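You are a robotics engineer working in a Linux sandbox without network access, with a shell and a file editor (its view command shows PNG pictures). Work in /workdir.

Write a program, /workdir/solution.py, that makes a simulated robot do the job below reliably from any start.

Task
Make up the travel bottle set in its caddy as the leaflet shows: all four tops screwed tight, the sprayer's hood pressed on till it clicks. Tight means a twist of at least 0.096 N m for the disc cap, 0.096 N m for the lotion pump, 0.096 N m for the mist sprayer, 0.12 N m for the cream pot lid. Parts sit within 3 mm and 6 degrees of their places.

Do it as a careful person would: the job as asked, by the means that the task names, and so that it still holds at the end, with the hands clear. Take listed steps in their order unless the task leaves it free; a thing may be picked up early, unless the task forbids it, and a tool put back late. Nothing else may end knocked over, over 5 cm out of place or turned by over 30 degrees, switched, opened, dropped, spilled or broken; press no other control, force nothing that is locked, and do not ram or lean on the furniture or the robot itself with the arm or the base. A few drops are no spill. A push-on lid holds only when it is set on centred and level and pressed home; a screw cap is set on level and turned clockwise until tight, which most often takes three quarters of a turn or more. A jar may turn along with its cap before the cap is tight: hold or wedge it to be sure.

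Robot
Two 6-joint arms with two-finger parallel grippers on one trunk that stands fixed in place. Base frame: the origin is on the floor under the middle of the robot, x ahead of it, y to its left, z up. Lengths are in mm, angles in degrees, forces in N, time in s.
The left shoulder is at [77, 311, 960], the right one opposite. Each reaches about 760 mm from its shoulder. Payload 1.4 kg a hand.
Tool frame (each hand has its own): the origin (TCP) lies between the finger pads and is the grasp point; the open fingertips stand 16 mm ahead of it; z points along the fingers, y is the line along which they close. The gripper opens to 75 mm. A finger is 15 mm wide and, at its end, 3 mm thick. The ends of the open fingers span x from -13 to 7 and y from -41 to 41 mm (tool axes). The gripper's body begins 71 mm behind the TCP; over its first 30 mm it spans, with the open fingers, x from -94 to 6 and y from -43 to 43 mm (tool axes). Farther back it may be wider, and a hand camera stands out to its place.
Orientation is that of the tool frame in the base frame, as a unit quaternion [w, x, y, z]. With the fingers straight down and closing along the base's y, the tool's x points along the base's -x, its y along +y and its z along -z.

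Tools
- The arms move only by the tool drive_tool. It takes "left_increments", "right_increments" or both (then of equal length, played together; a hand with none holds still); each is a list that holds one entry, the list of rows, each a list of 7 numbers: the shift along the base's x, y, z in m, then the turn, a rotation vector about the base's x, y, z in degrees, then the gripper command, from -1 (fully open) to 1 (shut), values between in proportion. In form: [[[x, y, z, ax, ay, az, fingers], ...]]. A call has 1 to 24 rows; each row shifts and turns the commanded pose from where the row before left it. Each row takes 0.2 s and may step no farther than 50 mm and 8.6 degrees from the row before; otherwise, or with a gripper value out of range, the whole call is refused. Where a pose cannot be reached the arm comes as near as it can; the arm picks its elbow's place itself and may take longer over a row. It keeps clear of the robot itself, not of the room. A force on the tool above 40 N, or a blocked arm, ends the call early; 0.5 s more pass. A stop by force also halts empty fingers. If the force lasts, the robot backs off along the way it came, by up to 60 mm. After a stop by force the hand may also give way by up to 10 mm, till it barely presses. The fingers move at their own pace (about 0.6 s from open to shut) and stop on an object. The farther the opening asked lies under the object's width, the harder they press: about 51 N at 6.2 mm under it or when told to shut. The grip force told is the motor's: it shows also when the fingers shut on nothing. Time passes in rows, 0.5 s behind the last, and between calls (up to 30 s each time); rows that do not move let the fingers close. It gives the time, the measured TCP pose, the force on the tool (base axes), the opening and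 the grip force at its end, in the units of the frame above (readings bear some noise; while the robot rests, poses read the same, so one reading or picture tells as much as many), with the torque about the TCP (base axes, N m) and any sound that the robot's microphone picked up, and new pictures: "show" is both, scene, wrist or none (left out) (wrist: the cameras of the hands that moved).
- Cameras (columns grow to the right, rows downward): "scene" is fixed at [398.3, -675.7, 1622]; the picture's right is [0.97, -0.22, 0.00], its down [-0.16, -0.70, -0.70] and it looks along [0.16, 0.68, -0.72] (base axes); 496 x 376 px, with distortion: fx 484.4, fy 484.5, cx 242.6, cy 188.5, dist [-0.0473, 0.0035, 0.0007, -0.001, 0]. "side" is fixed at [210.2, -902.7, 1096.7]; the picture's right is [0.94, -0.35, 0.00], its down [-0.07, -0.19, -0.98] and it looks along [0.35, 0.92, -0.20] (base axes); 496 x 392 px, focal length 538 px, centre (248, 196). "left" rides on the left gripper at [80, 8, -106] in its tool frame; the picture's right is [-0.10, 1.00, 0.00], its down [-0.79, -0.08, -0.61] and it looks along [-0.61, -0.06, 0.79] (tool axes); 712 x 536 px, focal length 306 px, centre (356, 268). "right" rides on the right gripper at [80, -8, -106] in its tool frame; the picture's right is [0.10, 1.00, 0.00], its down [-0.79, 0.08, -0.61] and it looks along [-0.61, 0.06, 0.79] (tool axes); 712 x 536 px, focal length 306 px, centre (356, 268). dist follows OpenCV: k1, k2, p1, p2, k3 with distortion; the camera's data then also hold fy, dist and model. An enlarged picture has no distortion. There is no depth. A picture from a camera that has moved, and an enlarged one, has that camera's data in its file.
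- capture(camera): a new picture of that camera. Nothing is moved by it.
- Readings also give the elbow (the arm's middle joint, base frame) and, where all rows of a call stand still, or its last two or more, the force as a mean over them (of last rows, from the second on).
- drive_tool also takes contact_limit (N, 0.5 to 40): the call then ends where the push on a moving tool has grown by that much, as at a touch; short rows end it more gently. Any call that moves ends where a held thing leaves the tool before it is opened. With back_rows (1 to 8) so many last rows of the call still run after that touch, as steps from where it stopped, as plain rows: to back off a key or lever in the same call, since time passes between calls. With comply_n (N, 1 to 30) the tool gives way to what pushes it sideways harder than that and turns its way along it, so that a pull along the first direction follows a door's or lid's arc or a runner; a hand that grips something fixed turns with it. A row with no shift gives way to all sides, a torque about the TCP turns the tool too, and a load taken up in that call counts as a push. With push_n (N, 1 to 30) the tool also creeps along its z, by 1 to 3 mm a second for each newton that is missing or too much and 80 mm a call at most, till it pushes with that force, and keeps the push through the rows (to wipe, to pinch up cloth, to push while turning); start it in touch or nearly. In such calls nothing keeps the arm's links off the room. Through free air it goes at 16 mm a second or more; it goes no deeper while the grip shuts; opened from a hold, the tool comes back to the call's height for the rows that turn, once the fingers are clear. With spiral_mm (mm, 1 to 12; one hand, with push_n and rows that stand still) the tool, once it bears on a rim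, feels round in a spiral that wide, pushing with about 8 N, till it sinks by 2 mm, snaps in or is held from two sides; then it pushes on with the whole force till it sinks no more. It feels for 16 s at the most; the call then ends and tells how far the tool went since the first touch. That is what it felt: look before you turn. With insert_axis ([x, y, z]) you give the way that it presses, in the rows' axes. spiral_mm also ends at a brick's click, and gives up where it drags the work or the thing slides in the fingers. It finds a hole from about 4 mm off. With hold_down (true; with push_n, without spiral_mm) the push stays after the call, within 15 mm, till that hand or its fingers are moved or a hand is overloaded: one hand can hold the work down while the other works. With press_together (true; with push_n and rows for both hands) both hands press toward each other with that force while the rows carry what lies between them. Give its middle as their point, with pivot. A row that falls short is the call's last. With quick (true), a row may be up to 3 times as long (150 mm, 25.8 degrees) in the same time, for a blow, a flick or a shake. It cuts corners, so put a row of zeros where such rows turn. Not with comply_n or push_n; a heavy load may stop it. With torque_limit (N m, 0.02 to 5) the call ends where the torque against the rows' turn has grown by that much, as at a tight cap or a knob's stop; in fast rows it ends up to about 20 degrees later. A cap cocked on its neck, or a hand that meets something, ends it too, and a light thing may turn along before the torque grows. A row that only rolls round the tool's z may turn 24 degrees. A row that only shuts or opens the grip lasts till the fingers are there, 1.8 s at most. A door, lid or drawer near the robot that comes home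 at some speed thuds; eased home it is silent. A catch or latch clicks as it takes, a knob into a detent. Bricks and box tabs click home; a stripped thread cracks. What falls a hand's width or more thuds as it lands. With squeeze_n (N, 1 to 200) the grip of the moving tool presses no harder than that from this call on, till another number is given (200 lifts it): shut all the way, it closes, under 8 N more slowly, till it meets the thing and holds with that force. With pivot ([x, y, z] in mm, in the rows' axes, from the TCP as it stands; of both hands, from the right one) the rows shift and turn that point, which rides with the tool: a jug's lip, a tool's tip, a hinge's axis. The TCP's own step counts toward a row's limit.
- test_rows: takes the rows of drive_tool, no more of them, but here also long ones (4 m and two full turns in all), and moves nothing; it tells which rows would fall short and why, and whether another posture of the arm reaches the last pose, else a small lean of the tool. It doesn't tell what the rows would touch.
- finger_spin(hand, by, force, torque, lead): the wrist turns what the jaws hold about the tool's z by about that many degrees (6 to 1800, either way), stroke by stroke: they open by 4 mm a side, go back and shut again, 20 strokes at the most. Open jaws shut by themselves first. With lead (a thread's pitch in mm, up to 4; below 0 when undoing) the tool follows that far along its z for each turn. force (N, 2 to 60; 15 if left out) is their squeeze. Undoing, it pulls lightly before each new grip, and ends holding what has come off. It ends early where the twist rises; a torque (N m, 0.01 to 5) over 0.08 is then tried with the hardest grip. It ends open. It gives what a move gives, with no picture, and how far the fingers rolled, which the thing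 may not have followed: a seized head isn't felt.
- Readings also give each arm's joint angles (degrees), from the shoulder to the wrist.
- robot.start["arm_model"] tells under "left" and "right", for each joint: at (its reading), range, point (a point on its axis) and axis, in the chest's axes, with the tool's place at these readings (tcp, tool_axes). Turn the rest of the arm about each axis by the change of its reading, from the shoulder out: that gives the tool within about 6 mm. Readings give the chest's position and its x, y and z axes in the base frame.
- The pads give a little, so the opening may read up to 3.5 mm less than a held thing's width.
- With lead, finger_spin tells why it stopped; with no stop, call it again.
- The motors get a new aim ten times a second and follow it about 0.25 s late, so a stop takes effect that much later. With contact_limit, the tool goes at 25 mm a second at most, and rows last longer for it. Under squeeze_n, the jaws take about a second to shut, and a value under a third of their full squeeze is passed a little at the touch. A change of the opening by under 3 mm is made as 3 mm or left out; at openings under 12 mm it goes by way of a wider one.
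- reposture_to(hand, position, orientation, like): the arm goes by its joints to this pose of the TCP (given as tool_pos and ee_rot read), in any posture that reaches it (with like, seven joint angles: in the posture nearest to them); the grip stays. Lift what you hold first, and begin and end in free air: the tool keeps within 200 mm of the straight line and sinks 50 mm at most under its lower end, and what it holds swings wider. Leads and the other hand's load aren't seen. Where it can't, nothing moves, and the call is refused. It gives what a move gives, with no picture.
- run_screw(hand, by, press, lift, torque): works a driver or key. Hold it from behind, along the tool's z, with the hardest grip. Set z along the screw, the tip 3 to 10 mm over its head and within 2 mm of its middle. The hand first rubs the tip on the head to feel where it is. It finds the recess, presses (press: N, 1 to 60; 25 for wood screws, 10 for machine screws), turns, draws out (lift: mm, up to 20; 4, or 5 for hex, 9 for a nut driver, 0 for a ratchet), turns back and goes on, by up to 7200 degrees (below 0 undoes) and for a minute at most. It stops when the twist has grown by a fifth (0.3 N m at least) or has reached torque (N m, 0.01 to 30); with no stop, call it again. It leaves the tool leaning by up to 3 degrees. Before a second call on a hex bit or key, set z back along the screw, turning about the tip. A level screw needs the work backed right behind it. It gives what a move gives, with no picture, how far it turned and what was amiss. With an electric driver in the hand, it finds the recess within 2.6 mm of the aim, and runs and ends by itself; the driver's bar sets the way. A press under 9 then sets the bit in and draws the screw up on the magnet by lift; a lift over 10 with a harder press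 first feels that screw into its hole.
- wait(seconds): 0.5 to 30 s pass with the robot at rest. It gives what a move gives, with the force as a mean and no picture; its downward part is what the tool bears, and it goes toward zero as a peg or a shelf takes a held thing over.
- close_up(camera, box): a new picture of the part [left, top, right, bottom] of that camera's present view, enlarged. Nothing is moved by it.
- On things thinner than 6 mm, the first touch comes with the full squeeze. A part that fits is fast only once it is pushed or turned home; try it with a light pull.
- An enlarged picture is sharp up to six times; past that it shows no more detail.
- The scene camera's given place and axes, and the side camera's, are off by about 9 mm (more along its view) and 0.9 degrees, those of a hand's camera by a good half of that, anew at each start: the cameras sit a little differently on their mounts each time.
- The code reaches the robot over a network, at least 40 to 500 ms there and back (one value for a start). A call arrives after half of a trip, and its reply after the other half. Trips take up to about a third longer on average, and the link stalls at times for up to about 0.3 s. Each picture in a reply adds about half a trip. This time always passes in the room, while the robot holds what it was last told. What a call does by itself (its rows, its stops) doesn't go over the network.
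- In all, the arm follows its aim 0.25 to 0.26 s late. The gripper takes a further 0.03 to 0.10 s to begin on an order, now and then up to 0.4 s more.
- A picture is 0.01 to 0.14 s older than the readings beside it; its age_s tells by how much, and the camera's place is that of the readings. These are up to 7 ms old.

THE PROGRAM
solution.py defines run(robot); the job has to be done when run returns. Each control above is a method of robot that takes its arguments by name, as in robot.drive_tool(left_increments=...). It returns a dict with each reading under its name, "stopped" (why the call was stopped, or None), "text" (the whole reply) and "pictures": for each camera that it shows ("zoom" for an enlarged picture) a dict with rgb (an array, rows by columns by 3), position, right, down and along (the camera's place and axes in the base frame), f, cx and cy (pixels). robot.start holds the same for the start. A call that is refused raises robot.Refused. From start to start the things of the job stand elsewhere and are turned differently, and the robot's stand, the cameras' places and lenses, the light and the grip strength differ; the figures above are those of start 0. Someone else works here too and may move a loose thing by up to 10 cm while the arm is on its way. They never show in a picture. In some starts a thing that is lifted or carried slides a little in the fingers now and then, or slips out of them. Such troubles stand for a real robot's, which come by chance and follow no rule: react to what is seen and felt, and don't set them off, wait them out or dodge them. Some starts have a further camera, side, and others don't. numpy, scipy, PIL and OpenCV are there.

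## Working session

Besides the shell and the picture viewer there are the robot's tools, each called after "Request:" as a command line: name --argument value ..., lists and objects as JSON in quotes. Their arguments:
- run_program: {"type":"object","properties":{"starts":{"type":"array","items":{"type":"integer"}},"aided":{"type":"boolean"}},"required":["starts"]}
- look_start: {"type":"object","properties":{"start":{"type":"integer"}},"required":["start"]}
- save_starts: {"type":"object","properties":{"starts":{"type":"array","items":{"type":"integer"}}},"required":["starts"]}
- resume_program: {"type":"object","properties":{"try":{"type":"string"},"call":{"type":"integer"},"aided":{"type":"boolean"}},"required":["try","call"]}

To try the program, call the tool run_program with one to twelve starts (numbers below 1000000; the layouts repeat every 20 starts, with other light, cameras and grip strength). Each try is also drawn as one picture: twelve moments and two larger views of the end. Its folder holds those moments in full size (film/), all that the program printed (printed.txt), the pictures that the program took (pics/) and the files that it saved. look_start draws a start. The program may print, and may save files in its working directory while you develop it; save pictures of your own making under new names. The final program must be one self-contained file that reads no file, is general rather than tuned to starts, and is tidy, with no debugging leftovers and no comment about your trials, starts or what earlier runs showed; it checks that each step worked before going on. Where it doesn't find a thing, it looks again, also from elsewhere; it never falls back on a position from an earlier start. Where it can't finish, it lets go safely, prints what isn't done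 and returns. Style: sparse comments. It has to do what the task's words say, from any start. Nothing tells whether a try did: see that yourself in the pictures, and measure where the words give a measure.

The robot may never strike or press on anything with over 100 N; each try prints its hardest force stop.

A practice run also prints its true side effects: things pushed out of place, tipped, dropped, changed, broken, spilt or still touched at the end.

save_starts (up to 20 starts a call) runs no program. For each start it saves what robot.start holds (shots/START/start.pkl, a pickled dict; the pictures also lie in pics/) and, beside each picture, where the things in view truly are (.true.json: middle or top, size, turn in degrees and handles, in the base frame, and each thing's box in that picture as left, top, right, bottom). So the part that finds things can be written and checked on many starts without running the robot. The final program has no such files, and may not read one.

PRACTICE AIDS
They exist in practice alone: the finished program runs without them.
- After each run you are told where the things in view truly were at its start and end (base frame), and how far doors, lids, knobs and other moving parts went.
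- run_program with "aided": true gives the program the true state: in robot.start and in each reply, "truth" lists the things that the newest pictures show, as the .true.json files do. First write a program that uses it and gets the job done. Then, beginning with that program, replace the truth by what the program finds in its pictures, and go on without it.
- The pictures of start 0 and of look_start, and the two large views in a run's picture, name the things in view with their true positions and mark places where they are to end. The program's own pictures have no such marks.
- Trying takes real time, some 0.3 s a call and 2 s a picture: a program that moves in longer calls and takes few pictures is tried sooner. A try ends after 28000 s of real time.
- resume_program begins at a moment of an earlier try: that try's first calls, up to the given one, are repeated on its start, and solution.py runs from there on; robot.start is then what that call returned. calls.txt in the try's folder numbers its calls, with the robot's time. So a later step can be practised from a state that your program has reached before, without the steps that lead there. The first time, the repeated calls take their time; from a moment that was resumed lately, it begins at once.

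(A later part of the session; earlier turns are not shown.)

```bash
cd /workdir && cat src/e_scene.py src/f_motion.py
```

```text
# ---------------------------------------------------------------- finding things

class Scene:
    """The robot and what it knows of the things."""

    def __init__(self, robot):
        self.robot = robot
        self.left, self.right = self.arms = Arm(robot, 'left'), Arm(robot, 'right')
        self.overhead = Eye('scene', Picture(robot.start['pictures']['scene']).given, 6, 0.5)
        self.things = [
            Thing('board', board_shape(), 180), Thing('caddy', caddy_shape(), 360), Thing('block', block_shape(), 180),
            *(Thing(colour, bottle_shape(colour), 90) for colour in ('green', 'orange', 'blue')),
            Thing('pot', pot_shape(), 90), Thing('disc', disc_shape()),
            Thing('lid', cup_shape('white', 21.15, 15.3, 16.2).finish(5)),
            Thing('hood', cup_shape('sky', 13.0, 23.9, 25.5).finish(3.5)),
            Thing('sprayer', sprayer_shape()), Thing('pump', pump_shape(), 360)]
        self.named = {t.name: t for t in self.things}
        self.board, self.caddy, self.block = self.things[:3]

    def picture(self, eye):
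        return Picture(self.robot.capture(camera=eye.name)['pictures'][eye.name])

    def close_up(self, eye, whole, points):
        """An enlarged picture round the points, or none where that gains little."""
        pixels = whole.project(eye.camera, points)[0].clip(0, whole.size)
        half = max(((pixels.max(0) - pixels.min(0)) / 2 + 12) / whole.size) * whole.size
        half = np.maximum(half, whole.size / 10)
        if half[0] > whole.size[0] / 3.2:
            return []
        middle = np.clip((pixels.max(0) + pixels.min(0)) / 2, half, whole.size - half)
        data = self.robot.close_up(camera=eye.name, box=[int(v) for v in (*(middle - half), *(middle + half))])
        data = data['pictures']['zoom']
        return [Picture(data, data['f'] / whole.f)]

    def look(self, eye, *things):
        """Takes a picture and fits the scene to it. The things named may have shifted a little."""
        view, expected = View(eye, [self.picture(eye)], self.things), eye.T
        for thing in self.things:
            if thing.rest is not None:
                thing.local = thing.rest
        view.balance()
        spread = np.sqrt(np.diag(eye.covariance()))
        if spread[:3].max() > 1.3 or spread[3:].max() > 0.35:
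            view.aim(3 if spread[:3].max() > 10 else 1)
            view.balance()
        covariance = view.fit(expected)
        for thing in things:
            if thing.support > 40 and thing.match < 0.75:
                before = eye.T, [(t.local, t.match, t.support) for t in self.things]
                least = thing.match + 0.1
                view.snap(thing)
                other = view.fit(expected)
                if thing.match > max(least, 0.68):
                    covariance = other
                else:
                    eye.T = before[0]
                    for t, state in zip(self.things, before[1]):
                        t.local, t.match, t.support = state
        eye.learn(expected, covariance)
        return view

    def find_board(self):
        """Finds the grey board on the wooden table in the overhead picture."""
        picture, camera = self.picture(self.overhead), self.overhead.camera
        hue = cv2.GaussianBlur(picture.tones[..., :2], (0, 0), 1.5) - self.overhead.white[:2]
        grey = np.exp(-(hue ** 2).sum(2) / 0.04) - np.exp(-((hue - (0.27, -0.45)) ** 2).sum(2) / 0.08)
        origin = np.zeros(3)

        def score(draws, out):
            nudges = np.c_[draws[:, :3], 0 * draws[:, :2], draws[:, 3]]
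            total = 0
            for side in (-1, 1):
                pixels = picture.project(camera, scatter(rim(side * out, 30), origin, nudges))[0]
                total = total - side * (grey[picture.index(pixels)] * picture.inside(pixels)).mean(1) / 2
            return total
        places = grid(range(380, 780, 20), range(-400, 401, 20), range(660, 860, 40), range(-40, 41, 5))
        best = places[np.concatenate([score(part, 20) for part in np.array_split(places, 20)]).argmax()]
        best = best + seek(lambda d: score(best + d, 12) + score(best + d, 5), (15, 15, 25, 3))[0]
        if score(best[None], 10)[0] < 0.35:
            return False
        self.board.put(upright(best[:3], best[3]), None, FIXED)
        return True

    def ground(self, places):
        """The height of the board, or of the table beside it, under the places."""
        on = (np.abs(apply(inv(self.board.T), places)[..., :2]) < BOARD[:2]).all(-1)
        return self.board.place[2] - BOARD[2] * ~on

    def search(self, views, thing):
        """Searches the views for the thing, standing anywhere. Gives whether it was found."""
        if thing.name in ('pump', 'sprayer'):
            places = apply(self.block.T, grid((0,), range(-60, 61, 2), (BLOCK_HEIGHT,)))
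        else:
            step = 10 if thing in (self.caddy, self.block) else 6
            places = apply(self.board.T, grid(range(-190, 191, step), range(-330, 331, step), (0,)))
            places[:, 2] = self.ground(places)
        for other in self.things[3:]:
            if other is not thing and other.known:
                places = places[np.linalg.norm(places - other.place, axis=1) > 20]
        reach = {'caddy': 60, 'block': 60, 'pump': 0}.get(thing.name, thing.period / 2)
        yaws = yaw_of(self.board.T) + (np.arange(-reach, reach, 10 if reach == 60 else 30) if reach else np.zeros(1))
        rates, best = [view.evidence(thing, 200) for view in views], (-1, None)
        for yaw in yaws:
            turns = np.tile(rot(UP * yaw), (len(places), 1, 1))
            gain = sum(rate(places, turns)[0] for rate in rates)
            if gain.max() > best[0]:
                best = gain.max(), upright(places[gain.argmax()], yaw)
        if best[0] < 0.4:
            return False
        thing.put(best[1], self.block if thing.name in ('pump', 'sprayer') else None, STANDING)
        clearest = views[np.argmax([rate(best[1][None, :3, 3], best[1][None, :3, :3])[0][0] for rate in rates])]
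        clearest.snap(thing, 2.5)
        return True

    def find_nozzle(self, views):
        """Turns the pump about its axis to where it suits the views best."""
        pump = self.named['pump']
        T, rates, scores = pump.T, [view.evidence(pump, 2000) for view in views], []
        for yaw in range(0, 360, 8):
            pump.move(T @ upright((0, 0, 0), yaw))
            score = sum(rate(pump.place[None], pump.T[None, :3, :3])[0, 0] for rate in rates)
            for view in views:
                P, tangents, _, _ = view.edges([pump])
                if len(P):
                    score += view.edge_merit(P, tangents, pump.place)(np.zeros((1, 6)))[0] * len(P) / 20
            scores.append((score, pump.T))
        pump.move(max(scores, key=first)[1])

    def find_mount(self, arm):
        """Finds where the camera sits on the hand, from the outline of the fingers."""
        eye = Eye(arm.name, arm.mount, 6, 0.35)
        for opening in (75, 0):
            arm.fingers(opening)
            picture, expected = self.picture(arm), eye.T
            if opening:
                P = grid((6,), range(-75, 76, 2), range(-45, 40, 2))
                inside, near = (hidden(eye.T[:3, 3], P, [(np.eye(4), s) for s in hand_solids(opening)], m) for m in (-0.1, -9))
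                P, sides = P[near], np.where(inside[near], 1 / inside.sum(), -1 / (near & ~inside).sum())
                dark = -np.clip(picture.tones[..., 2], 3.9, 4.6)

                def score(shifts):
                    return dark[picture.index(picture.project(eye.T, P - shifts[:, None])[0])] @ sides
                eye.T = shifted(eye.T, seek(score, (7, 7, 7))[0])
            fingers = Thing('fingers', finger_shape(opening))
            fingers.put(np.eye(4), None, FIXED)
            eye.learn(expected, View(eye, [picture], [fingers]).fit(expected, (7, 5, 4, 3, 2, 2)))
            if fingers.match < 0.7:
                return False
        arm.mount = eye.T
        return True


# ---------------------------------------------------------------- moving among the things

PAD_CORNER = np.array([6.7, 0.0, 16.0])


def grip_pose(place, heading, tilt, height, past):
    """The tool's pose with the pads' lowest corner so high over a place, and so far past it."""
    R = hand_turn(heading, tilt)
    return pose(place + height * UP + past * rot(UP * heading)[:, 0] - R @ PAD_CORNER, R)


class Mover(Scene):

    def clearance(self, arm, T, opening=None, load=True):
        """The least gap between the hand, with what it holds, and anything else."""
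        P = arm.points(opening)
        if arm.held and load:
            shape = arm.held.shape
            tube = grid((0,), (0,), range(-int(TUBE), 0, 6)) if arm.held.name in ('pump', 'sprayer') else np.zeros((0, 3))
            P = np.vstack([P, apply(arm.held.local, np.vstack([shape.spots, shape.corners, tube]))])
        P = apply(T, P)
        least = min(40.0, P[:, 2].min() - self.board.place[2] + BOARD[2])
        for thing in self.things:
            if thing.known and arm not in thing.line():
                Q = apply(inv(thing.T), P)
                Q = Q[((Q > thing.shape.corners.min(0) - least) & (Q < thing.shape.corners.max(0) + least)).all(1)]
                if len(Q):
                    least = min([least] + [solid.distance(Q).min() for solid in thing.shape.solids])
        return least

    def ease(self, arm, poses, opening):
        """How comfortably the hand, without its load, takes these poses; below 0 it cannot."""
        ease = 10.0
        for T in poses:
            ease = min(ease, arm.room(T) - 3)
            if ease >= 0:
                ease = min(ease, 3 * (self.clearance(arm, T, opening, load=False) - 2))
            if ease < 0:
                break
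        return ease

    def access(self, arm, T, opening):
        """How comfortably the open hand gets to a pose and away, and the pose that it comes from."""
        ease, back = self.ease(arm, [T], opening), -unit(T[:3, 2] * (1, 1, 0))
        stands = [shifted(T, shift) for shift in (-55 * T[:3, 2], 45 * UP + 20 * back, 55 * back + 15 * UP, 55 * UP)]
        best = (min(ease, -1), stands[0])
        for k, stand in enumerate(stands):
            if ease - k > best[0]:
                best = max(best, (min(ease, self.ease(arm, between(T, stand, 12), opening)) - k / 2, stand), key=first)
        return best

    def route(self, arm, goal):
        """The lowest clear way to the goal: up, across and down."""
        start = arm.T
        for margin in (14, 7):
            ends = [min(margin, self.clearance(arm, T) - 1.5) for T in (start, goal)]
            for lift, back in product((None, 0, 15, 30, 50, 75, 100, 130), (0, 40, 90)):
                stops = [start, goal]
                if lift is not None:
                    z = max(start[2, 3], goal[2, 3]) + lift
                    stops[1:1] = [shifted(T, (z - T[2, 3]) * UP - back * unit(T[:3, 2] * (1, 1, 0))) for T in stops]
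                path = [T for a, b in zip(stops, stops[1:]) if norm(gap(a, b)) > 1 for T in between(a, b)]
                needs = [min([margin] + [end + 0.15 * norm(T[:3, 3] - at[:3, 3]) for end, at in zip(ends, (start, goal))])
                         for T in path]
                if all(self.clearance(arm, T) >= need and arm.room(T) > -3 for T, need in zip(path, needs)):
                    return path
        raise Trouble(f'no clear way for the {arm.name} arm')

    def travel(self, arm, goal):
        path = self.route(arm, goal)
        if path:
            arm.glide(path)

    def over_board(self, arm, x, y, z, heading, tilt):
        """A pose over the board; y and the heading are mirrored for the right arm."""
        return pose(apply(self.board.T, (x, y * arm.sign, z)), hand_turn(heading * arm.sign, tilt))

    def park(self, arm):
        goal = pose(arm.shoulder + (310, 70 * arm.sign, 20), hand_turn(0, 60))
        if norm(gap(goal, arm.T)) > 40:
            self.travel(arm, goal)

    def make_way(self, arm):
        self.park(self.right if arm is self.left else self.left)

    def overview(self):
        """Views of the whole board, by both hands."""
        views = []
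        for arm in sorted(self.arms, key=lambda arm: abs(arm.T[1, 3])):
            self.make_way(arm)
            for stand in ((-165, 130, 230, -20, 12), (-60, 150, 200, -20, 18), (-130, 60, 190, 5, 30)):
                self.travel(arm, self.over_board(arm, *stand))
                views.append(self.look(arm).freeze())
        return views

    def calibrate(self):
        for arm in self.arms:
            arm.glide(between(arm.T, pose(arm.shoulder + (330, 60 * arm.sign, 30), hand_turn(0, 70)), 30, 6))
            if not self.find_mount(arm):
                raise Trouble(f"the {arm.name} hand's fingers were not seen")
        if not self.find_board():
            raise Trouble('the board was not found')

    def survey(self):
        """Finds all things that are not where they were last seen."""
        views = self.overview()
        for thing in self.things[1:]:
            if thing.known:
                shown, gain = np.sum([(shown, shown * share) for shown, share in (view.share(thing) for view in views)], 0)
                say('      review', thing.name, '%.2f %.2f' % (shown, gain / max(shown, 0.01)))
                if thing.parent is None and thing is not self.block or gain < 0.05 * shown:
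                    thing.lose()
        for thing in self.things[1:]:
            if thing.local is None and not self.search(views, thing):
                raise Trouble(f'the {thing.name} was not found')
        for view in views:
            view.fit(view.eye.T)
        self.find_nozzle(views)
```

```bash
cd /workdir && cat src/g_handle.py src/h_job.py
```

```text
# ---------------------------------------------------------------- taking, carrying and setting down

class Grip(NamedTuple):
    height: float  # of the pads' corner, over the thing's origin
    past: float  # how far that corner reaches past the thing's axis
    width: float
    opening: float
    squeeze: float


GRIPS = {'green': Grip(42, 8, 34, 58, 30), 'orange': Grip(42, 8, 34, 58, 30), 'blue': Grip(42, 8, 34, 58, 30),
         'pot': Grip(24, 8, 42, 62, 30), 'disc': Grip(3.5, 2, 25.5, 48, 20), 'lid': Grip(3.5, 2, 42, 60, 20),
         'pump': Grip(3.5, 0, 26, 50, 20), 'sprayer': Grip(3.5, 2, 26, 48, 20), 'hood': Grip(9, 2, 26, 48, 8)}
TILTS = (50, 56, 44, 62, 38, 70, 30, 76, 20)
HEADINGS = np.arange(-112, 113, 4)


def downward(force):
    return np.array([0, 0, -force, 0, 0, 0.0])


class Spot(NamedTuple):
    """A place on a base. A thing has to come straight down to it by its depth, at a multiple of its step in yaw."""
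    base: Thing
    offset: tuple
    depth: float
    step: float = 4

    def pose(self, yaw, height=0.0):
        return self.base.T @ upright(self.offset + height * UP, yaw)


class Handler(Mover):

    def watch(self, arm, *things):
        """Looks, and makes sure that the things are where they are taken to be."""
        view = self.look(arm, *things)
        for thing in things:
            shown, share = view.share(thing)
            say('      share', thing.name, '%.2f %.2f match %.2f' % (shown, share, thing.match))
            if thing.support > 70 and thing.match < (0.5 if share > 0.35 else 0.62):
                raise Trouble(f'the {thing.name} is not where it was')
        return view

    def hold_pose(self, thing, heading, tilt):
        grip = GRIPS[thing.name]
        if thing.period == 90:
            heading += wrap(yaw_of(thing.T) - heading, 90)
        return grip_pose(thing.place, heading, tilt, grip.height, grip.past)

    def closes_freely(self, thing, T):
        """Whether the fingers miss the pump's nozzle as they close."""
        if thing.name != 'pump':
            return True
        fingers = np.vstack([solid.skin(2)[0] for solid in hand_solids(26)[:4:2]])
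        return thing.shape.solids[-1].distance(apply(inv(thing.T) @ T, fingers)).min() > 2

    def pick(self, arm, thing, tilt):
        """The best heading from which to take the thing at this tilt: (ease, heading)."""
        headings = wrap(yaw_of(thing.T), 90) + np.array([-90, 0, 90]) if thing.period == 90 else HEADINGS[::2]
        rise = (TUBE + 8 if thing.parent is self.block else 15) * UP
        best, opening = (-1.0, 0), GRIPS[thing.name].opening
        poses = [self.hold_pose(thing, heading, tilt) for heading in headings]
        rated = [(self.ease(arm, [T, shifted(T, rise)], opening), heading, T) for heading, T in zip(headings, poses)]
        for ease, heading, T in sorted(rated, key=lambda r: abs(r[1]) / 100 - r[0]):
            if ease > best[0] + 1 and self.closes_freely(thing, T):
                best = max(best, (min(ease, self.access(arm, T, opening)[0]), heading), key=first)
        return best

    def landing(self, arm, thing, local, spot):
        """The best yaw for the thing, held like this, at the spot: (ease, yaw). Later swings go clockwise."""
        opening, best, was = GRIPS[thing.name].opening, (-1.0, 0), (thing.local, thing.parent)
        thing.parent = None
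        for yaw in np.arange(0, 360, spot.step):
            thing.local, T = spot.pose(yaw), spot.pose(yaw) @ inv(local)
            if abs(heading_of(T)) < 115:
                ease = self.ease(arm, [T, shifted(T, (spot.depth + 12) * UP)], opening)
                bonus = 0.01 * heading_of(T) if spot.base in self.things[3:] else -0.01 * abs(heading_of(T))
                if ease >= 0 and min(ease, 5) + bonus > best[0]:
                    ease = min(ease, self.access(arm, T, opening)[0])
                    if ease >= 0:
                        best = max(best, (max(0, min(ease, 5) + bonus), yaw), key=first)
        thing.local, thing.parent = was
        return best

    def plan(self, thing, spot):
        """The arm, heading and tilt with which the thing can be taken to the spot, or None."""
        best = (-9, None)
        for tilt, arm in product(TILTS, self.arms):
            cost = abs(tilt - TILTS[0]) / 8
            ease, heading = self.pick(arm, thing, tilt) if 4 - cost > best[0] else (-1, 0)
            if ease >= 0:
                ease = min(ease, self.landing(arm, thing, inv(self.hold_pose(thing, heading, tilt)) @ thing.T, spot)[0])
            if ease >= 0:
                best = max(best, (min(ease, 4) - cost, (arm, heading, tilt)), key=first)
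        return best[1]

    def free_spots(self, thing):
        """Spots on the front of the board with nothing near, the most open first."""
        others = np.vstack([apply(inv(self.board.T) @ t.T, t.shape.spots) for t in self.things[1:]
                            if t.known and thing not in t.line()])
        places = grid(range(-110, 1, 25), range(-200, 201, 25), (0,))
        room = np.array([np.linalg.norm(others[:, :2] - place[:2], axis=1).min() for place in places])
        merit = np.minimum(room, 75) - 0.1 * np.linalg.norm(places - (-70, 25, 0), axis=1)
        return [Spot(self.board, places[k], 0, 15) for k in np.argsort(-merit) if room[k] > 45][:14]

    def relay(self, thing, spot):
        """A free spot from which the thing can be taken to the spot, and the plan for getting it there."""
        for stop in self.free_spots(thing):
            was = thing.local, thing.parent
            thing.local, thing.parent = stop.pose(0), None
            onward = self.plan(thing, spot)
            thing.local, thing.parent = was
            plan = onward and self.plan(thing, stop)
            if plan:
                return stop, plan
        raise Trouble(f'no way to bring the {thing.name} to its place')

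    def approach(self, arm, thing, heading, tilt):
        """Brings the open fingers round the thing."""
        opening = GRIPS[thing.name].opening
        self.make_way(arm)
        arm.fingers(opening)
        self.travel(arm, self.access(arm, self.hold_pose(thing, heading, tilt), opening)[1])
        self.watch(arm, thing)
        arm.glide(between(arm.T, self.hold_pose(thing, heading, tilt), 10, 3))
        self.watch(arm, thing)
        arm.settle(self.hold_pose(thing, heading, tilt))

    def close_on(self, arm, thing, squeeze):
        arm.fingers(0, squeeze)
        if not -5 < arm.opening - GRIPS[thing.name].width < 3:
            raise Trouble(f'the fingers did not close on the {thing.name}')

    def take(self, thing, arm, heading, tilt):
        rise = TUBE + 8 if thing.parent is self.block else 15
        self.approach(arm, thing, heading, tilt)
        self.close_on(arm, thing, GRIPS[thing.name].squeeze)
        self.look(arm)
        thing.put(thing.T, arm, GRIPPED)
        arm.held = thing
        arm.glide(between(arm.T, shifted(arm.T, rise * UP), 8))

    def check_hold(self, arm, *things):
        """Looks at the things and at what the hand holds. Gives whether that has slid in the fingers."""
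        thing = arm.held
        view = self.watch(arm, *things).freeze()
        if thing.match > 0.85:
            return False
        before, match = thing.local, thing.match
        view.eye.T, thing.slack = arm.camera, SLIPPED
        view.snap(thing)
        T = thing.T
        thing.put(T, None, LOOSE)
        view.fit(view.eye.T)
        thing.put(arm.camera @ inv(view.eye.T) @ thing.T, arm, GRIPPED)
        d = gap(thing.local @ pose(thing.shape.middle), before @ pose(thing.shape.middle))
        say('      hold', thing.name, 'match %.2f -> %.2f' % (match, thing.match), d, view.share(thing))
        if thing.match < match + 0.12 or max(norm(d[:3]) / 3.5, abs(d[4]) / 3) < 1:
            thing.local = before
            return False
        return True

    def sink(self, arm, goal, force, lowest=-9):
        """Lowers the hand through goal(height) till it bears the force, and eases off. Gives the height reached."""
        def height():
            return arm.T[2, 3] - goal(0)[2, 3]
        aim, push = height(), 0
        while push < force and height() > lowest:
            before = height()
            if push or before - aim > 4:
                aim, push = before, max(push + 1.5, 3)
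            else:
                aim -= 4
            if arm.follow([goal(aim)], [downward(push)]):
                raise Trouble(f'the {arm.name} arm was stopped on its way down')
            say('      sink %.1f aim %.1f' % (height(), aim), gap(arm.T, goal(height())), push)
            if push and before - height() > 2.5:
                aim, push = height(), 0
        arm.follow([arm.T])
        return height()

    def deliver(self, arm, spot):
        """Lowers the held thing onto the spot. Gives False where it cannot get there as it is held."""
        thing = arm.held
        bases = [t for t in spot.base.line()[::-1] if t is not self.board]

        def goal(height):
            return spot.pose(yaw, height) @ inv(thing.local)
        for _ in range(4):
            ease, yaw = self.landing(arm, thing, thing.local, spot)
            if ease < 0:
                return False
            self.travel(arm, goal(spot.depth + 12))
            if self.check_hold(arm, *bases):
                continue
            arm.settle(goal(spot.depth + 5))
            if self.check_hold(arm, *bases):
                continue
            arm.settle(goal(spot.depth + 3))
            height = 0
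            if spot.depth > 40:
                height = self.sink(arm, goal, 1, spot.depth - 10)
            if 0 < height < spot.depth - 10:
                arm.glide(between(arm.T, goal(14), 6))
                self.check_hold(arm, *bases)
                arm.settle(goal(9))
            if spot.depth <= 40 or height < spot.depth - 10:
                height = self.sink(arm, goal, 4)
            say('   landed', thing.name, '%.1f' % height)
            if height < 3.5:
                return True
            arm.glide(between(arm.T, shifted(arm.T, (spot.depth + 10 - height) * UP), 8))
        raise Trouble(f'the {thing.name} does not go down into its place')

    def let_go(self, arm, thing):
        arm.follow([arm.T])
        arm.fingers(GRIPS[thing.name].opening)
        arm.held = None

    def withdraw(self, arm):
        arm.glide(between(arm.T, self.access(arm, arm.T, arm.opening)[1], 10))

    def set_down(self, arm, spots):
        """Stands the held thing on the first of the spots that it can be brought to."""
        thing = arm.held
        if not any(self.deliver(arm, spot) for spot in spots):
            raise Trouble(f'no place to set the {thing.name} down')
        self.let_go(arm, thing)
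        thing.put(upright((*thing.place[:2], self.board.place[2]), yaw_of(thing.T)), None, STANDING)
        self.withdraw(arm)
        self.watch(arm, thing)

    def bring(self, thing, spot):
        """Takes the thing and lowers it onto the spot. Gives the arm, which still holds it."""
        for _ in range(5):
            stop, plan = spot, self.plan(thing, spot)
            if not plan:
                stop, plan = self.relay(thing, spot)
            arm = plan[0]
            say('PLAN', thing.name, arm.name, plan[1:], stop.base.name, stop.offset)
            self.take(thing, *plan)
            self.check_hold(arm)
            if stop is spot and self.deliver(arm, spot):
                return arm
            self.set_down(arm, [stop] * (stop is not spot) + self.free_spots(thing))
        raise Trouble(f'the {thing.name} could not be brought to its place')


# ---------------------------------------------------------------- the job

class Thread(NamedTuple):
    flask: str
    start: float  # the top's height on the flask when it is set on
    end: float  # and when it is tight
    depth: float
    tilt: float
    twist: float  # N m to be felt beyond the running torque


THREADS = {'disc': Thread('green', 82.8, 76.8, 6, 50, 0.21), 'pump': Thread('orange', 82.8, 76.8, 6 + TUBE, 60, 0.21),
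           'sprayer': Thread('blue', 82.8, 76.8, 6 + TUBE, 50, 0.21), 'lid': Thread('pot', 45, 41, 6, 50, 0.22)}
PITCH = 3.0
HOOD_START, HOOD_END = 20.0, 16.6


class Job(Handler):

    def seat(self, name):
        """Puts a bottle or the pot into its pocket."""
        thing, (y, _, top) = self.named[name], POCKETS[name]
        arm = self.bring(thing, Spot(self.caddy, (0, y, CADDY_FLOOR), top - CADDY_FLOOR, 90))
        self.let_go(arm, thing)
        thing.seat(self.caddy, upright((0, y, CADDY_FLOOR)), SEATED)
        self.withdraw(arm)
        self.watch(arm, self.caddy, thing)

    def swing(self, top):
        """The arm, the tilt and the run of headings that give the longest stroke on the top."""
        best = (0, None)
        for tilt, arm in product(TILTS[:6], self.arms):
            run = []
            for heading in HEADINGS:
                clear = self.ease(arm, [self.hold_pose(top, heading, tilt)], GRIPS[top.name].opening) > 2
                run = run + [heading] if clear else []
                best = max(best, (4 * len(run) - 2 * abs(tilt - THREADS[top.name].tilt), (arm, tilt, run)), key=first)
        if best[0] < 8:
            raise Trouble(f'no room to turn the {top.name}')
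        return best[1]

    def stroke(self, arm, top, torques, free):
        """Turns the held top clockwise as far as the hand has room. Gives the angle, and whether it is tight."""
        thread, start, axis = THREADS[top.name], arm.T, top.parent.place
        turned, twists = 0, [0, 0]

        def goal(angle):
            return shifted(turn_about(axis, -angle * UP) @ start, -PITCH * angle / 360 * UP)
        while np.mean(twists[-2:]) < thread.twist:
            step = 2.5 if max(twists[-2:]) > 0.07 else 20 if turned + 20 < free else 10
            angles = list(takewhile(lambda angle: self.ease(arm, [goal(angle)], GRIPS[top.name].opening) >= 0,
                                    turned + np.arange(2.5, step + 1, 2.5)))
            if not angles:
                break
            turned, path = angles[-1], [goal(angle) for angle in angles[::-2][::-1]]
            if arm.follow(path, [downward(2)] * len(path)):
                raise Trouble(f'the {arm.name} arm was stopped while turning the {top.name}')
            twists.append(arm.torque[2] - np.median(torques))
            torques.append(arm.torque[2])
        say('   stroke', top.name, turned, np.array(twists[2:]), 'base %.2f' % np.median(torques), arm.opening, arm.squeeze)
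        return turned, np.mean(twists[-2:]) >= thread.twist

    def screw(self, name):
        """Sets a top on its flask and screws it tight."""
        top, thread = self.named[name], THREADS[name]
        flask = self.named[thread.flask]
        arm = self.bring(top, Spot(flask, (0, 0, thread.start), thread.depth))
        save_state(self, name + '_on')
        top.seat(flask, upright((0, 0, thread.start), yaw_of(inv(flask.T) @ top.T)), THREADED)
        arm.held, total, torques, run = None, 0, [0.05] * 3, None
        while total < 1100:
            turned, tight = self.stroke(arm, top, torques, 660 * (name != 'lid') - total)
            total += turned
            self.let_go(arm, top)
            top.seat(flask, nudged(top.local, (0, 0, -PITCH * turned / 360, 0, 0, -turned)), THREADED)
            if tight:
                break
            if run is None:
                self.withdraw(arm)
                self.watch(arm, self.caddy, flask, top)
                top.rest = upright((0, 0, top.local[2, 3]), yaw_of(top.local))
                arm, tilt, run = self.swing(top)
                say('SWING', arm.name, tilt, run[0], run[-1])
            heading = next((h for h in run[:0:-1] if self.closes_freely(top, self.hold_pose(top, h, tilt))), None)
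            if heading is None:
                raise Trouble(f'no grip on the {name}')
            if norm(arm.T[:3, 3] - top.place) > 45:
                self.approach(arm, top, heading, tilt)
            else:
                arm.glide([self.hold_pose(top, h, tilt) for h in np.arange(heading, heading_of(arm.T), -7)[::-1]])
                self.watch(arm, self.caddy, top)
                arm.settle(self.hold_pose(top, heading, tilt))
            top.rest = upright((0, 0, top.local[2, 3]), yaw_of(top.local))
            say('   total', total, 'height %.1f' % top.local[2, 3], 'yaw %.0f' % yaw_of(top.local), 'caddy', self.caddy.place, yaw_of(self.caddy.T))
            self.close_on(arm, top, 40)
        self.withdraw(arm)
        self.watch(arm, self.caddy, flask, top)
        top.rest = upright((0, 0, top.local[2, 3]), yaw_of(top.local))
        say('TIGHT', name, tight, total, 'height %.1f' % top.local[2, 3], 'caddy', self.caddy.place, yaw_of(self.caddy.T))

    def cover(self, name):
        """Sets the hood on the sprayer and presses it home."""
        hood, sprayer = self.named[name], self.named['sprayer']
        arm = self.bring(hood, Spot(sprayer, (0, 0, HOOD_START), 36 - HOOD_START))
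        self.let_go(arm, hood)
        hood.seat(sprayer, upright((0, 0, HOOD_START)), (0.5, 0.5, 3, 1, 1, 1))
        self.withdraw(arm)
        self.watch(arm, self.caddy, hood)
        say('HOOD', hood.local[:3, 3], lean_of(hood.T))
        save_state(self, 'hood_on')
        self.press(hood)

    def press(self, hood):
        """Presses on the middle of the hood with the shut fingertips till it clicks."""
        def goal(height, heading, tilt):
            return grip_pose(hood.place, heading, tilt, 25.5 + height, 0)
        ease, arm, *stance = max(((self.ease(arm, [goal(height, heading, tilt) for height in (3, 20)], 0) - tilt / 3
                                   - abs(heading_of(goal(0, heading, tilt)) - np.degrees(np.arctan2(*(hood.place - arm.shoulder)[1::-1]))) / 10, arm, heading, tilt)
                                  for arm, heading, tilt in product(self.arms, HEADINGS[::2], (44, 47, 50, 56, 62))
                                  if self.ease(arm, [goal(3, heading, tilt)], 0) > 1), key=first)
        say('PRESS', arm.name, stance)
        self.make_way(arm)
        arm.fingers(0, 20)
        self.travel(arm, goal(14, *stance))
        self.watch(arm, self.caddy, hood)
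        arm.settle(goal(4, *stance))
        arm.clicked = False
        self.sink(arm, lambda height: goal(height, *stance), 3)
        touch = goal(arm.T[2, 3] - goal(0, *stance)[2, 3], *stance)
        for force in range(4, 29, 2):
            stopped = arm.follow([touch], [downward(force)])
            say('   press', force, gap(arm.T, touch), arm.force, stopped, arm.reply['text'][arm.reply['text'].find('chest axes'):][60:])
            if arm.clicked or stopped or norm(gap(arm.T, touch)[:2]) > 6:
                break
        arm.follow([arm.T] * 3, [downward(force * k) for k in (0.6, 0.3, 0)])
        arm.glide(between(arm.T, goal(20, *stance), 8))
        self.withdraw(arm)
        self.watch(arm, self.caddy, hood)
        say('HOOD', arm.clicked, hood.local[:3, 3], lean_of(hood.T))

    def attempt(self, step, name):
        for _ in range(3):
            try:
                return step(name)
            except Trouble as trouble:
                say('TROUBLE', name, trouble)
                if any(arm.held and arm.opening > 15 for arm in self.arms) or self.named[name].rest is not None:
                    raise
                for arm in self.arms:
                    if arm.held:
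                        say('DROPPED', arm.held.name)
                        arm.held.lose()
                        arm.held = None
                    if arm.T[2, 3] < self.board.place[2] + 150:
                        arm.fingers(max(arm.opening, GRIPS[name].opening))
                        self.withdraw(arm)
                self.survey()
        raise Trouble(f'the {name} is not in place')
```

```bash
cd /workdir && cat tools/dev.py tools/x8.py tools/sm.sh tools/rep.py tools/build.sh; cat /tmp/t1.py /tmp/t2.py; ls runs/016_start7 | head -30
```

```text
# ================================================================ dev hooks
import pickle, time, os, traceback, sys
np.set_printoptions(precision=2, suppress=True, linewidth=220)
exec(open('/workdir/tools/draw.py').read())
LOG = open('log.txt', 'w')
def say(*a): print(*a, file=LOG, flush=True)
class Spy:
    def __init__(s, robot):
        s.r, s.start, s.Refused, s.n, s.t = robot, robot.start, robot.Refused, 0, 0; s.truth = None
        s.f = open('calls.pkl', 'wb'); s.keep('start', {}, robot.start)
    def keep(s, name, k, r):
        r = dict(r); r['pictures'] = {c: {a: b for a, b in p.items() if a != 'rgb'} for c, p in (r.get('pictures') or {}).items()}
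        pickle.dump((name, k, r), s.f); s.f.flush()
    def __getattr__(s, name):
        def call(**k):
            r = getattr(s.r, name)(**k); s.n += 1; s.keep(name, k, r); s.t = r.get('time', s.t); s.truth = r.get('truth')
            extra = {a: b for a, b in r.items() if a not in s.start and a not in ('truth','stops so far','taken') and 'mean force' not in a and 'joints allow' not in a and b}
            if r.get('stopped') or (extra and name not in('capture','close_up')): say('  #%d' % s.n, name, 'stopped:', r.get('stopped'), extra)
            return r
        return call
TRUE=dict(green='green refill bottle',orange='orange refill bottle',blue='blue refill bottle',pot='pink cream pot',disc='disc cap',pump='lotion pump',sprayer='mist sprayer',hood='sprayer hood',lid='cream pot lid',caddy='bottle caddy')
_look = Scene.look
def look(self, eye, *things, **k):
    T0, before = eye.T, {t: t.T for t in self.things if t.known}; t0 = time.time()
    v = _look(self, eye, *things, **k); n = self.robot.n
    say('#%d t=%.0f look %s innov' % (n, self.robot.t, eye.name), gap(eye.T, T0), ' '.join('%s:%.2f/%d%s' % (t.name, t.match, t.support, gap(t.T, before[t]).round(1) if t in things or t.parent is eye else '') for t in v.things if t.support and (t in things or t.match < .6 or t.parent is eye or t is self.board)), '%.1fs' % (time.time() - t0))
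    tr=getattr(self.robot,'truth',None) or []; tr=tr['things'] if isinstance(tr,dict) else tr
    for t in v.things:
        for d in tr:
            if d['name']==TRUE.get(t.name) and (t in things or t.parent is eye):
                B=pose((575,25,748))@inv(self.board.T)@t.T; mid=t.shape.middle*(t.name not in('pump','sprayer'))+(t.name in('pump','sprayer'))*np.array([0,0,-12.])
                say('      %s est-true'%t.name,(apply(B,mid)-d['centre']).round(1),'lean %.1f/%s'%(lean_of(B),d.get('tilt')),'yaw %.0f/%s'%(yaw_of(B),d.get('yaw')),d.get('foot_top_z'))
    os.makedirs('ov', exist_ok=True)
    cv2.imwrite('ov/%03d.jpg' % n, np.hstack([overlay(v, i) for i in range(len(v.pictures))])[:, :, ::-1], [1, 85])
    return v
Scene.look = look
def save_state(S, tag):
    pickle.dump(dict(n=S.robot.n, things={t.name: (t.local, t.parent and t.parent.name, t.slack) for t in S.things},
        arms={a.name: {k: (v if k != 'held' else v and v.name) for k, v in vars(a).items() if k not in ('robot', 'reply')} for a in S.arms}, over=vars(S.overhead),
        extra={k: v for k, v in vars(S).items() if k in ('home', 'done')}), open('state_%s.pkl' % tag, 'wb'))
    say('STATE', tag, 'call', S.robot.n)
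def load_state(S, path):
    d = pickle.load(open(path, 'rb')); nodes = {**S.named, 'left': S.left, 'right': S.right, None: None}
    for k, (l, p, sl) in d['things'].items(): S.named[k].local, S.named[k].parent, S.named[k].slack = l, nodes[p], sl
    for a in S.arms: vars(a).update(d['arms'][a.name]); a.held = nodes[a.held]
    vars(S.overhead).update(d['over']); vars(S).update(d['extra'])
def guarded(f):
    def run(robot):
        try: f(Spy(robot))
        except Exception: say(traceback.format_exc()); print(traceback.format_exc()[-300:])
    return run
def st(a,tag=''): say('   ',tag,'#%d'%a.robot.n,a.T[:3,3].round(1),'F',a.force,'M',a.torque,'push',a.push()[[1,2,5]],'open',a.opening,a.squeeze)
def resume(robot,cls,run,tag,base=None):
    g={}; src=open('/workdir/tools/rep.py').read(); exec('import glob,pickle,os,cv2\n'+src[src.index('def calls'):],g)
    S=cls(g['Replay']('/workdir/runs/'+(base or run))); load_state(S,'/workdir/runs/%s/state_%s.pkl'%(run,tag)); S.robot=robot
    for a in S.arms: a.robot=robot
    robot.n=pickle.load(open('/workdir/runs/%s/state_%s.pkl'%(run,tag),'rb'))['n']; robot.start={**robot.start,**S.left.__dict__.get('reply',{})}
    return S
@guarded
def run(robot):
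    S=Job(robot); S.calibrate(); S.survey()
    for n in ('green','orange','blue','pot'): S.attempt(S.seat,n)
    save_state(S,'seated')
    for n in ('sprayer',): S.attempt(S.screw,n); save_state(S,n)
    S.attempt(S.cover,'hood'); save_state(S,'hood')
    S.attempt(S.screw,'lid')
    for a in S.arms: S.park(a)
#!/bin/bash
# summary of a run: sm.sh NNN [extra regex]
for d in /workdir/runs/$1_start*; do echo "== $d $(tail -1 $d/calls.txt 2>/dev/null)"; grep -E "TROUBLE|DROPPED|TIGHT|HOOD|stopped: [a-z]|Trouble:|Error|SLID${2:+|$2}" $d/log.txt | sed 's/np.float64//g; s/np.int64//g' | cut -c1-${W:-190}; done
"""offline helpers: from rep import *"""
import glob,pickle,os,sys,time
for _f in sorted(glob.glob('/workdir/src/[a-h]_*.py')): exec(compile(open(_f).read(),_f,'exec'))
exec(open('/workdir/tools/draw.py').read())
np.set_printoptions(precision=2, suppress=True, linewidth=220)
def calls(p):
    f=open(p,'rb')
    while 1:
        try: yield pickle.load(f)
        except EOFError: return
class Replay:
    Refused=RuntimeError
    def __init__(s,run):
        s.run=run; s.C=list(calls(run+'/calls.pkl')); s.n=0; s.t=0; s.files={}; seen={}
        for i,(name,k,r) in enumerate(s.C):
            for c in r['pictures']:
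                fs=sorted(glob.glob('%s/pics/*_%s*.png'%(run,c)),key=lambda f:int(os.path.basename(f).split('_')[0])); s.files[i,c]=fs[seen.get(c,0)] if seen.get(c,0)<len(fs) else None; seen[c]=seen.get(c,0)+1
        s.start=s.get(0)
    def get(s,i):
        r=dict(s.C[i][2]); r['pictures']={c:dict(p,rgb=cv2.imread(s.files[i,c])[:,:,::-1].copy()) for c,p in r['pictures'].items()}; return r
    def __getattr__(s,name):
        def call(**k):
            s.n+=1; assert s.C[s.n][0]==name,(s.n,name,s.C[s.n][0]); return s.get(s.n)
        return call
#!/bin/bash
# usage: build.sh [extra files...]  -> solution.py
cd /workdir; cat src/[a-h]_*.py "$@" > solution.py; python -c "import ast;ast.parse(open('solution.py').read())"
import sys; sys.path.insert(0,'/workdir/tools')
from rep import *
say=print
exec(open('/workdir/tools/dev.py').read().split("def save_state")[1].join(["def save_state",""]))
S=Job(Replay('/workdir/runs/010_start2')); load_state(S,'/workdir/runs/010_start2/state_surveyed.pkl')
for n in ('pump','sprayer'): S.named[n].put(upright(S.named[n].place,0),S.block,STANDING)
for n in ('green','orange','blue','pot'):
    t0=time.time(); t=S.named[n]; y,_,top=POCKETS[n]; p=S.plan(t,Spot(S.caddy,(0,y,6),top-6,90)); print(n,p and (p[0].name,p[1:]),time.time()-t0); t.seat(S.caddy,upright((0,y,6)),SEATED)
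for n in ('disc','pump','sprayer','hood','lid'):
    t0=time.time(); t=S.named[n]
    sp=Spot(S.named['sprayer'],(0,0,20),16) if n=='hood' else Spot(S.named[THREADS[n].flask],(0,0,THREADS[n].start),THREADS[n].depth)
    p=S.plan(t,sp); print(n,p and (p[0].name,p[1:]),time.time()-t0)
    if not p: st,p=S.relay(t,sp); print('relay',st.offset,p[0].name,p[1:],time.time()-t0); t.put(st.pose(0)); p=S.plan(t,sp); print(p[0].name,p[1:])
    L=inv(S.hold_pose(t,*p[1:]))@t.T; e,yaw=S.landing(p[0],t,L,sp); print('   pick',S.pick(p[0],t,p[2]),'land',e,heading_of(sp.pose(yaw)@inv(L)))
    t.seat(sp.base,upright(sp.offset),THREADED)
    if n!='hood': a,tilt,run=S.swing(t); print('   swing',a.name,tilt,run[0],run[-1],time.time()-t0)
    if n=='pump': print([int(h) for h in range(-180,180,6) if not S.closes_freely(t,S.hold_pose(t,h,tilt))])
import sys; sys.path.insert(0,'/workdir/tools')
from rep import *
say=print
class J(Job):
    def search(s,views,thing):
        s.views=views; return Job.search(s,views,thing)
ims=[]
for run in ('011_start2','011_start4'):
    S=J(Replay('/workdir/runs/'+run))
    S.travel=lambda arm,goal: arm.drive([arm.command]) if S.robot.C[S.robot.n+1][0]=='drive_tool' else 0
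    def trav(arm,goal):
        while S.robot.C[S.robot.n+1][0]=='drive_tool' and S.robot.n<60:
            k=S.robot.C[S.robot.n+1][1]
            if arm.name+'_increments' not in k: break
            arm.note(S.robot.drive_tool())
    S.travel=trav
    try: S.survey()
    except Exception as e: print(repr(e)); import traceback; traceback.print_exc()
    p=S.named['pump']; print(run,yaw_of(p.T),[(t.name,np.array(v.share(t)).round(2)) for v in S.views[4:5] for t in S.things[1:]])
    for v in S.views:
        q=v.picture.project(v.eye.camera,apply(p.T,(0,0,25)))[0].astype(int)
        if v.picture.inside(q,20):
            im=overlay(v,0,5)[::-1,::-1]; ims.append(im[q[1]*5-100:q[1]*5+100,q[0]*5-100:q[0]*5+100][::-1,::-1])
cv2.imwrite('/tmp/m.png',np.vstack([np.hstack(ims[:5]),np.hstack(ims[-5:])])[:,:,::-1])
ims=[]
T0=p.T
for yaw in range(-180,180,15):
    p.move(upright(T0[:3,3],yaw)); out=[]
    for v in S.views:
        P,tg,_,_=v.edges([p]); L=apply(inv(p.T),P); k=(L[:,0]<-8.6)&(L[:,2]>26)
        e=v.edge_merit(P[k],tg[k],p.place)(np.zeros((1,6)))[0]*k.sum()/20 if k.sum() else 0
        out.append((e,v.evidence(p,3000)(p.place[None],p.T[None,:3,:3])[0,0]))
    print(yaw,np.array(out).sum(0),np.array(out)[:,0])
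p.move(upright(T0[:3,3],0))
for v in S.views:
    q=v.picture.project(v.eye.camera,apply(p.T,(0,0,25)))[0].astype(int)
    if v.picture.inside(q,20):
        im=overlay(v,0,8)[::-1,::-1]; ims.append(im[q[1]*8-140:q[1]*8+140,q[0]*8-140:q[0]*8+140][::-1,::-1])
cv2.imwrite('/tmp/m.png',np.hstack(ims[:5])[:,:,::-1])
calls.pkl
calls.txt
film
film.png
log.txt
ov
pics
printed.txt
solution.py
state_hood.pkl
state_hood_on.pkl
state_seated.pkl
state_sprayer.pkl
state_sprayer_on.pkl
```

```bash
cd /workdir && tools/sm.sh 016 "PLAN|landed|SWING|PRESS" | cut -c1-170
```

```text
== /workdir/runs/016_start0 420 629.2 s capture
PLAN green left ((0.0841223259478312), 50) caddy (0, 96.0, 6.0)
   landed green -0.4
PLAN orange left ((0.12207995921884418), 50) caddy (0, 32.0, 6.0)
   landed orange 0.4
PLAN blue left ((-0.49163161720165505), 50) caddy (0, -32.0, 6.0)
   landed blue 0.5
PLAN pot left ((-0.29593246104709436), 50) caddy (0, -98.0, 6.0)
   landed pot 1.1
PLAN pot left ((-0.5445735522858968), 50) caddy (0, -98.0, 6.0)
   landed pot 4.9
   landed pot 0.0
PLAN sprayer right ((0), 62) blue (0, 0, 82.8)
   landed sprayer 14.3
   landed sprayer -0.8
SWING left 50 -64 24
TIGHT sprayer True 590.0 height 77.8 caddy [649.24 105.62 724.71] -1.4423780172028
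PLAN hood right ((0), 56) sprayer (0, 0, 20.0)
TROUBLE hood the caddy is not where it was
    arm = self.bring(hood, Spot(sprayer, (0, 0, HOOD_START), 36 - HOOD_START))
<run_path>.Trouble: the caddy is not where it was
== /workdir/runs/016_start1 124 210.6 s capture
PLAN green left ((0.34176835156129926), 50) caddy (0, 96.0, 6.0)
   landed green 0.3
PLAN orange left ((-0.4330856256297366), 50) caddy (0, 32.0, 6.0)
   landed orange 0.3
PLAN blue left ((-0.4256381311111923), 50) caddy (0, -32.0, 6.0)
TROUBLE blue the caddy is not where it was
<run_path>.Trouble: the caddy is not where it was
== /workdir/runs/016_start3 443 638.2 s capture
PLAN green left ((0.7798854137241378), 50) caddy (0, 96.0, 6.0)
   landed green 0.2
PLAN orange left ((0.10560197941420313), 50) caddy (0, 32.0, 6.0)
   landed orange 0.3
PLAN blue left ((-0.23229963380434526), 50) caddy (0, -32.0, 6.0)
   landed blue -0.3
PLAN pot left ((0.0801499441536393), 56) caddy (0, -98.0, 6.0)
   landed pot -0.5
PLAN sprayer right ((0), 70) blue (0, 0, 82.8)
   landed sprayer -0.7
SWING left 56 -68 28
TIGHT sprayer True 735.0 height 76.9 caddy [654.09  83.79 744.72] 0.4424415928371114
PLAN hood right ((0), 50) board [-60.  25.   0.]
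   landed hood 1.1
PLAN hood left ((0), 50) sprayer (0, 0, 20.0)
   landed hood -3.4
HOOD [ 1.31 -1.07 17.75] 1.2390157995588462
PRESS left [(-24), 44]
  #405 drive_tool stopped: stopped in row 1 (left hand): the arm was blocked (hand on something outside); the commanded pose is now the measured one {'stops so far': 1, '
HOOD False [-0.17  0.19 18.39] 0.07781152745342444
PLAN lid left ((0), 50) pot (0, 0, 45)
TROUBLE lid the lid is not where it was
PLAN lid right ((0), 50) pot (0, 0, 45)
TROUBLE lid the caddy is not where it was
<run_path>.Trouble: the caddy is not where it was
== /workdir/runs/016_start5 376 606.5 s capture
PLAN green left ((0.857960521917434), 50) caddy (0, 96.0, 6.0)
   landed green 0.3
PLAN orange left ((0.6617630964069505), 50) caddy (0, 32.0, 6.0)
   landed orange -0.7
PLAN blue left ((0.6461433939109895), 50) caddy (0, -32.0, 6.0)
   landed blue -0.8
PLAN pot left ((0.6327283173274694), 50) caddy (0, -98.0, 6.0)
   landed pot -0.4
PLAN sprayer right ((0), 62) blue (0, 0, 82.8)
   landed sprayer -1.1
SWING left 56 -72 32
TIGHT sprayer True 737.5 height 76.9 caddy [627.3  114.56 778.5 ] -1.370576006525714
PLAN hood right ((0), 50) board [-60.  25.   0.]
   landed hood 0.6
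PLAN hood left ((0), 50) sprayer (0, 0, 20.0)
TROUBLE hood the sprayer is not where it was
    arm = self.bring(hood, Spot(sprayer, (0, 0, HOOD_START), 36 - HOOD_START))
<run_path>.Trouble: the sprayer is not where it was
== /workdir/runs/016_start6 24 44.3 s capture
<run_path>.Trouble: the disc was not found
== /workdir/runs/016_start7 483 759.7 s capture
PLAN green left ((-0.34056347596445136), 50) caddy (0, 96.0, 6.0)
   landed green -0.5
PLAN orange left ((-0.04167993516712443), 50) caddy (0, 32.0, 6.0)
   landed orange 0.6
PLAN blue left ((-0.46808827490043114), 50) caddy (0, -32.0, 6.0)
   landed blue 0.8
PLAN pot left ((-0.4344631878063794), 56) caddy (0, -98.0, 6.0)
   landed pot 1.0
PLAN sprayer right ((0), 62) blue (0, 0, 82.8)
   landed sprayer 1.4
SWING left 56 -68 28
TIGHT sprayer True 735.0 height 76.9 caddy [647.14 107.27 767.93] -0.8651361760637136
PLAN hood right ((0), 50) board [-60.  25.   0.]
   landed hood -0.4
PLAN hood left ((0), 50) sprayer (0, 0, 20.0)
   landed hood -1.1
HOOD [ 0.21  0.06 18.44] 0.07710257818255815
PRESS left [(-24), 44]
  #402 drive_tool stopped: stopped in row 1 (left hand): the arm was blocked (hand on something outside); the commanded pose is now the measured one {'stops so far': 1, '
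HOOD False [-0.17  0.06 18.31] 0.25124950870558294
PLAN lid left ((-8), 50) pot (0, 0, 45)
   landed lid -8.3
TROUBLE lid the lid is not where it was
PLAN lid left ((0), 50) pot (0, 0, 45)
TROUBLE lid the caddy is not where it was
<run_path>.Trouble: the caddy is not where it was
```

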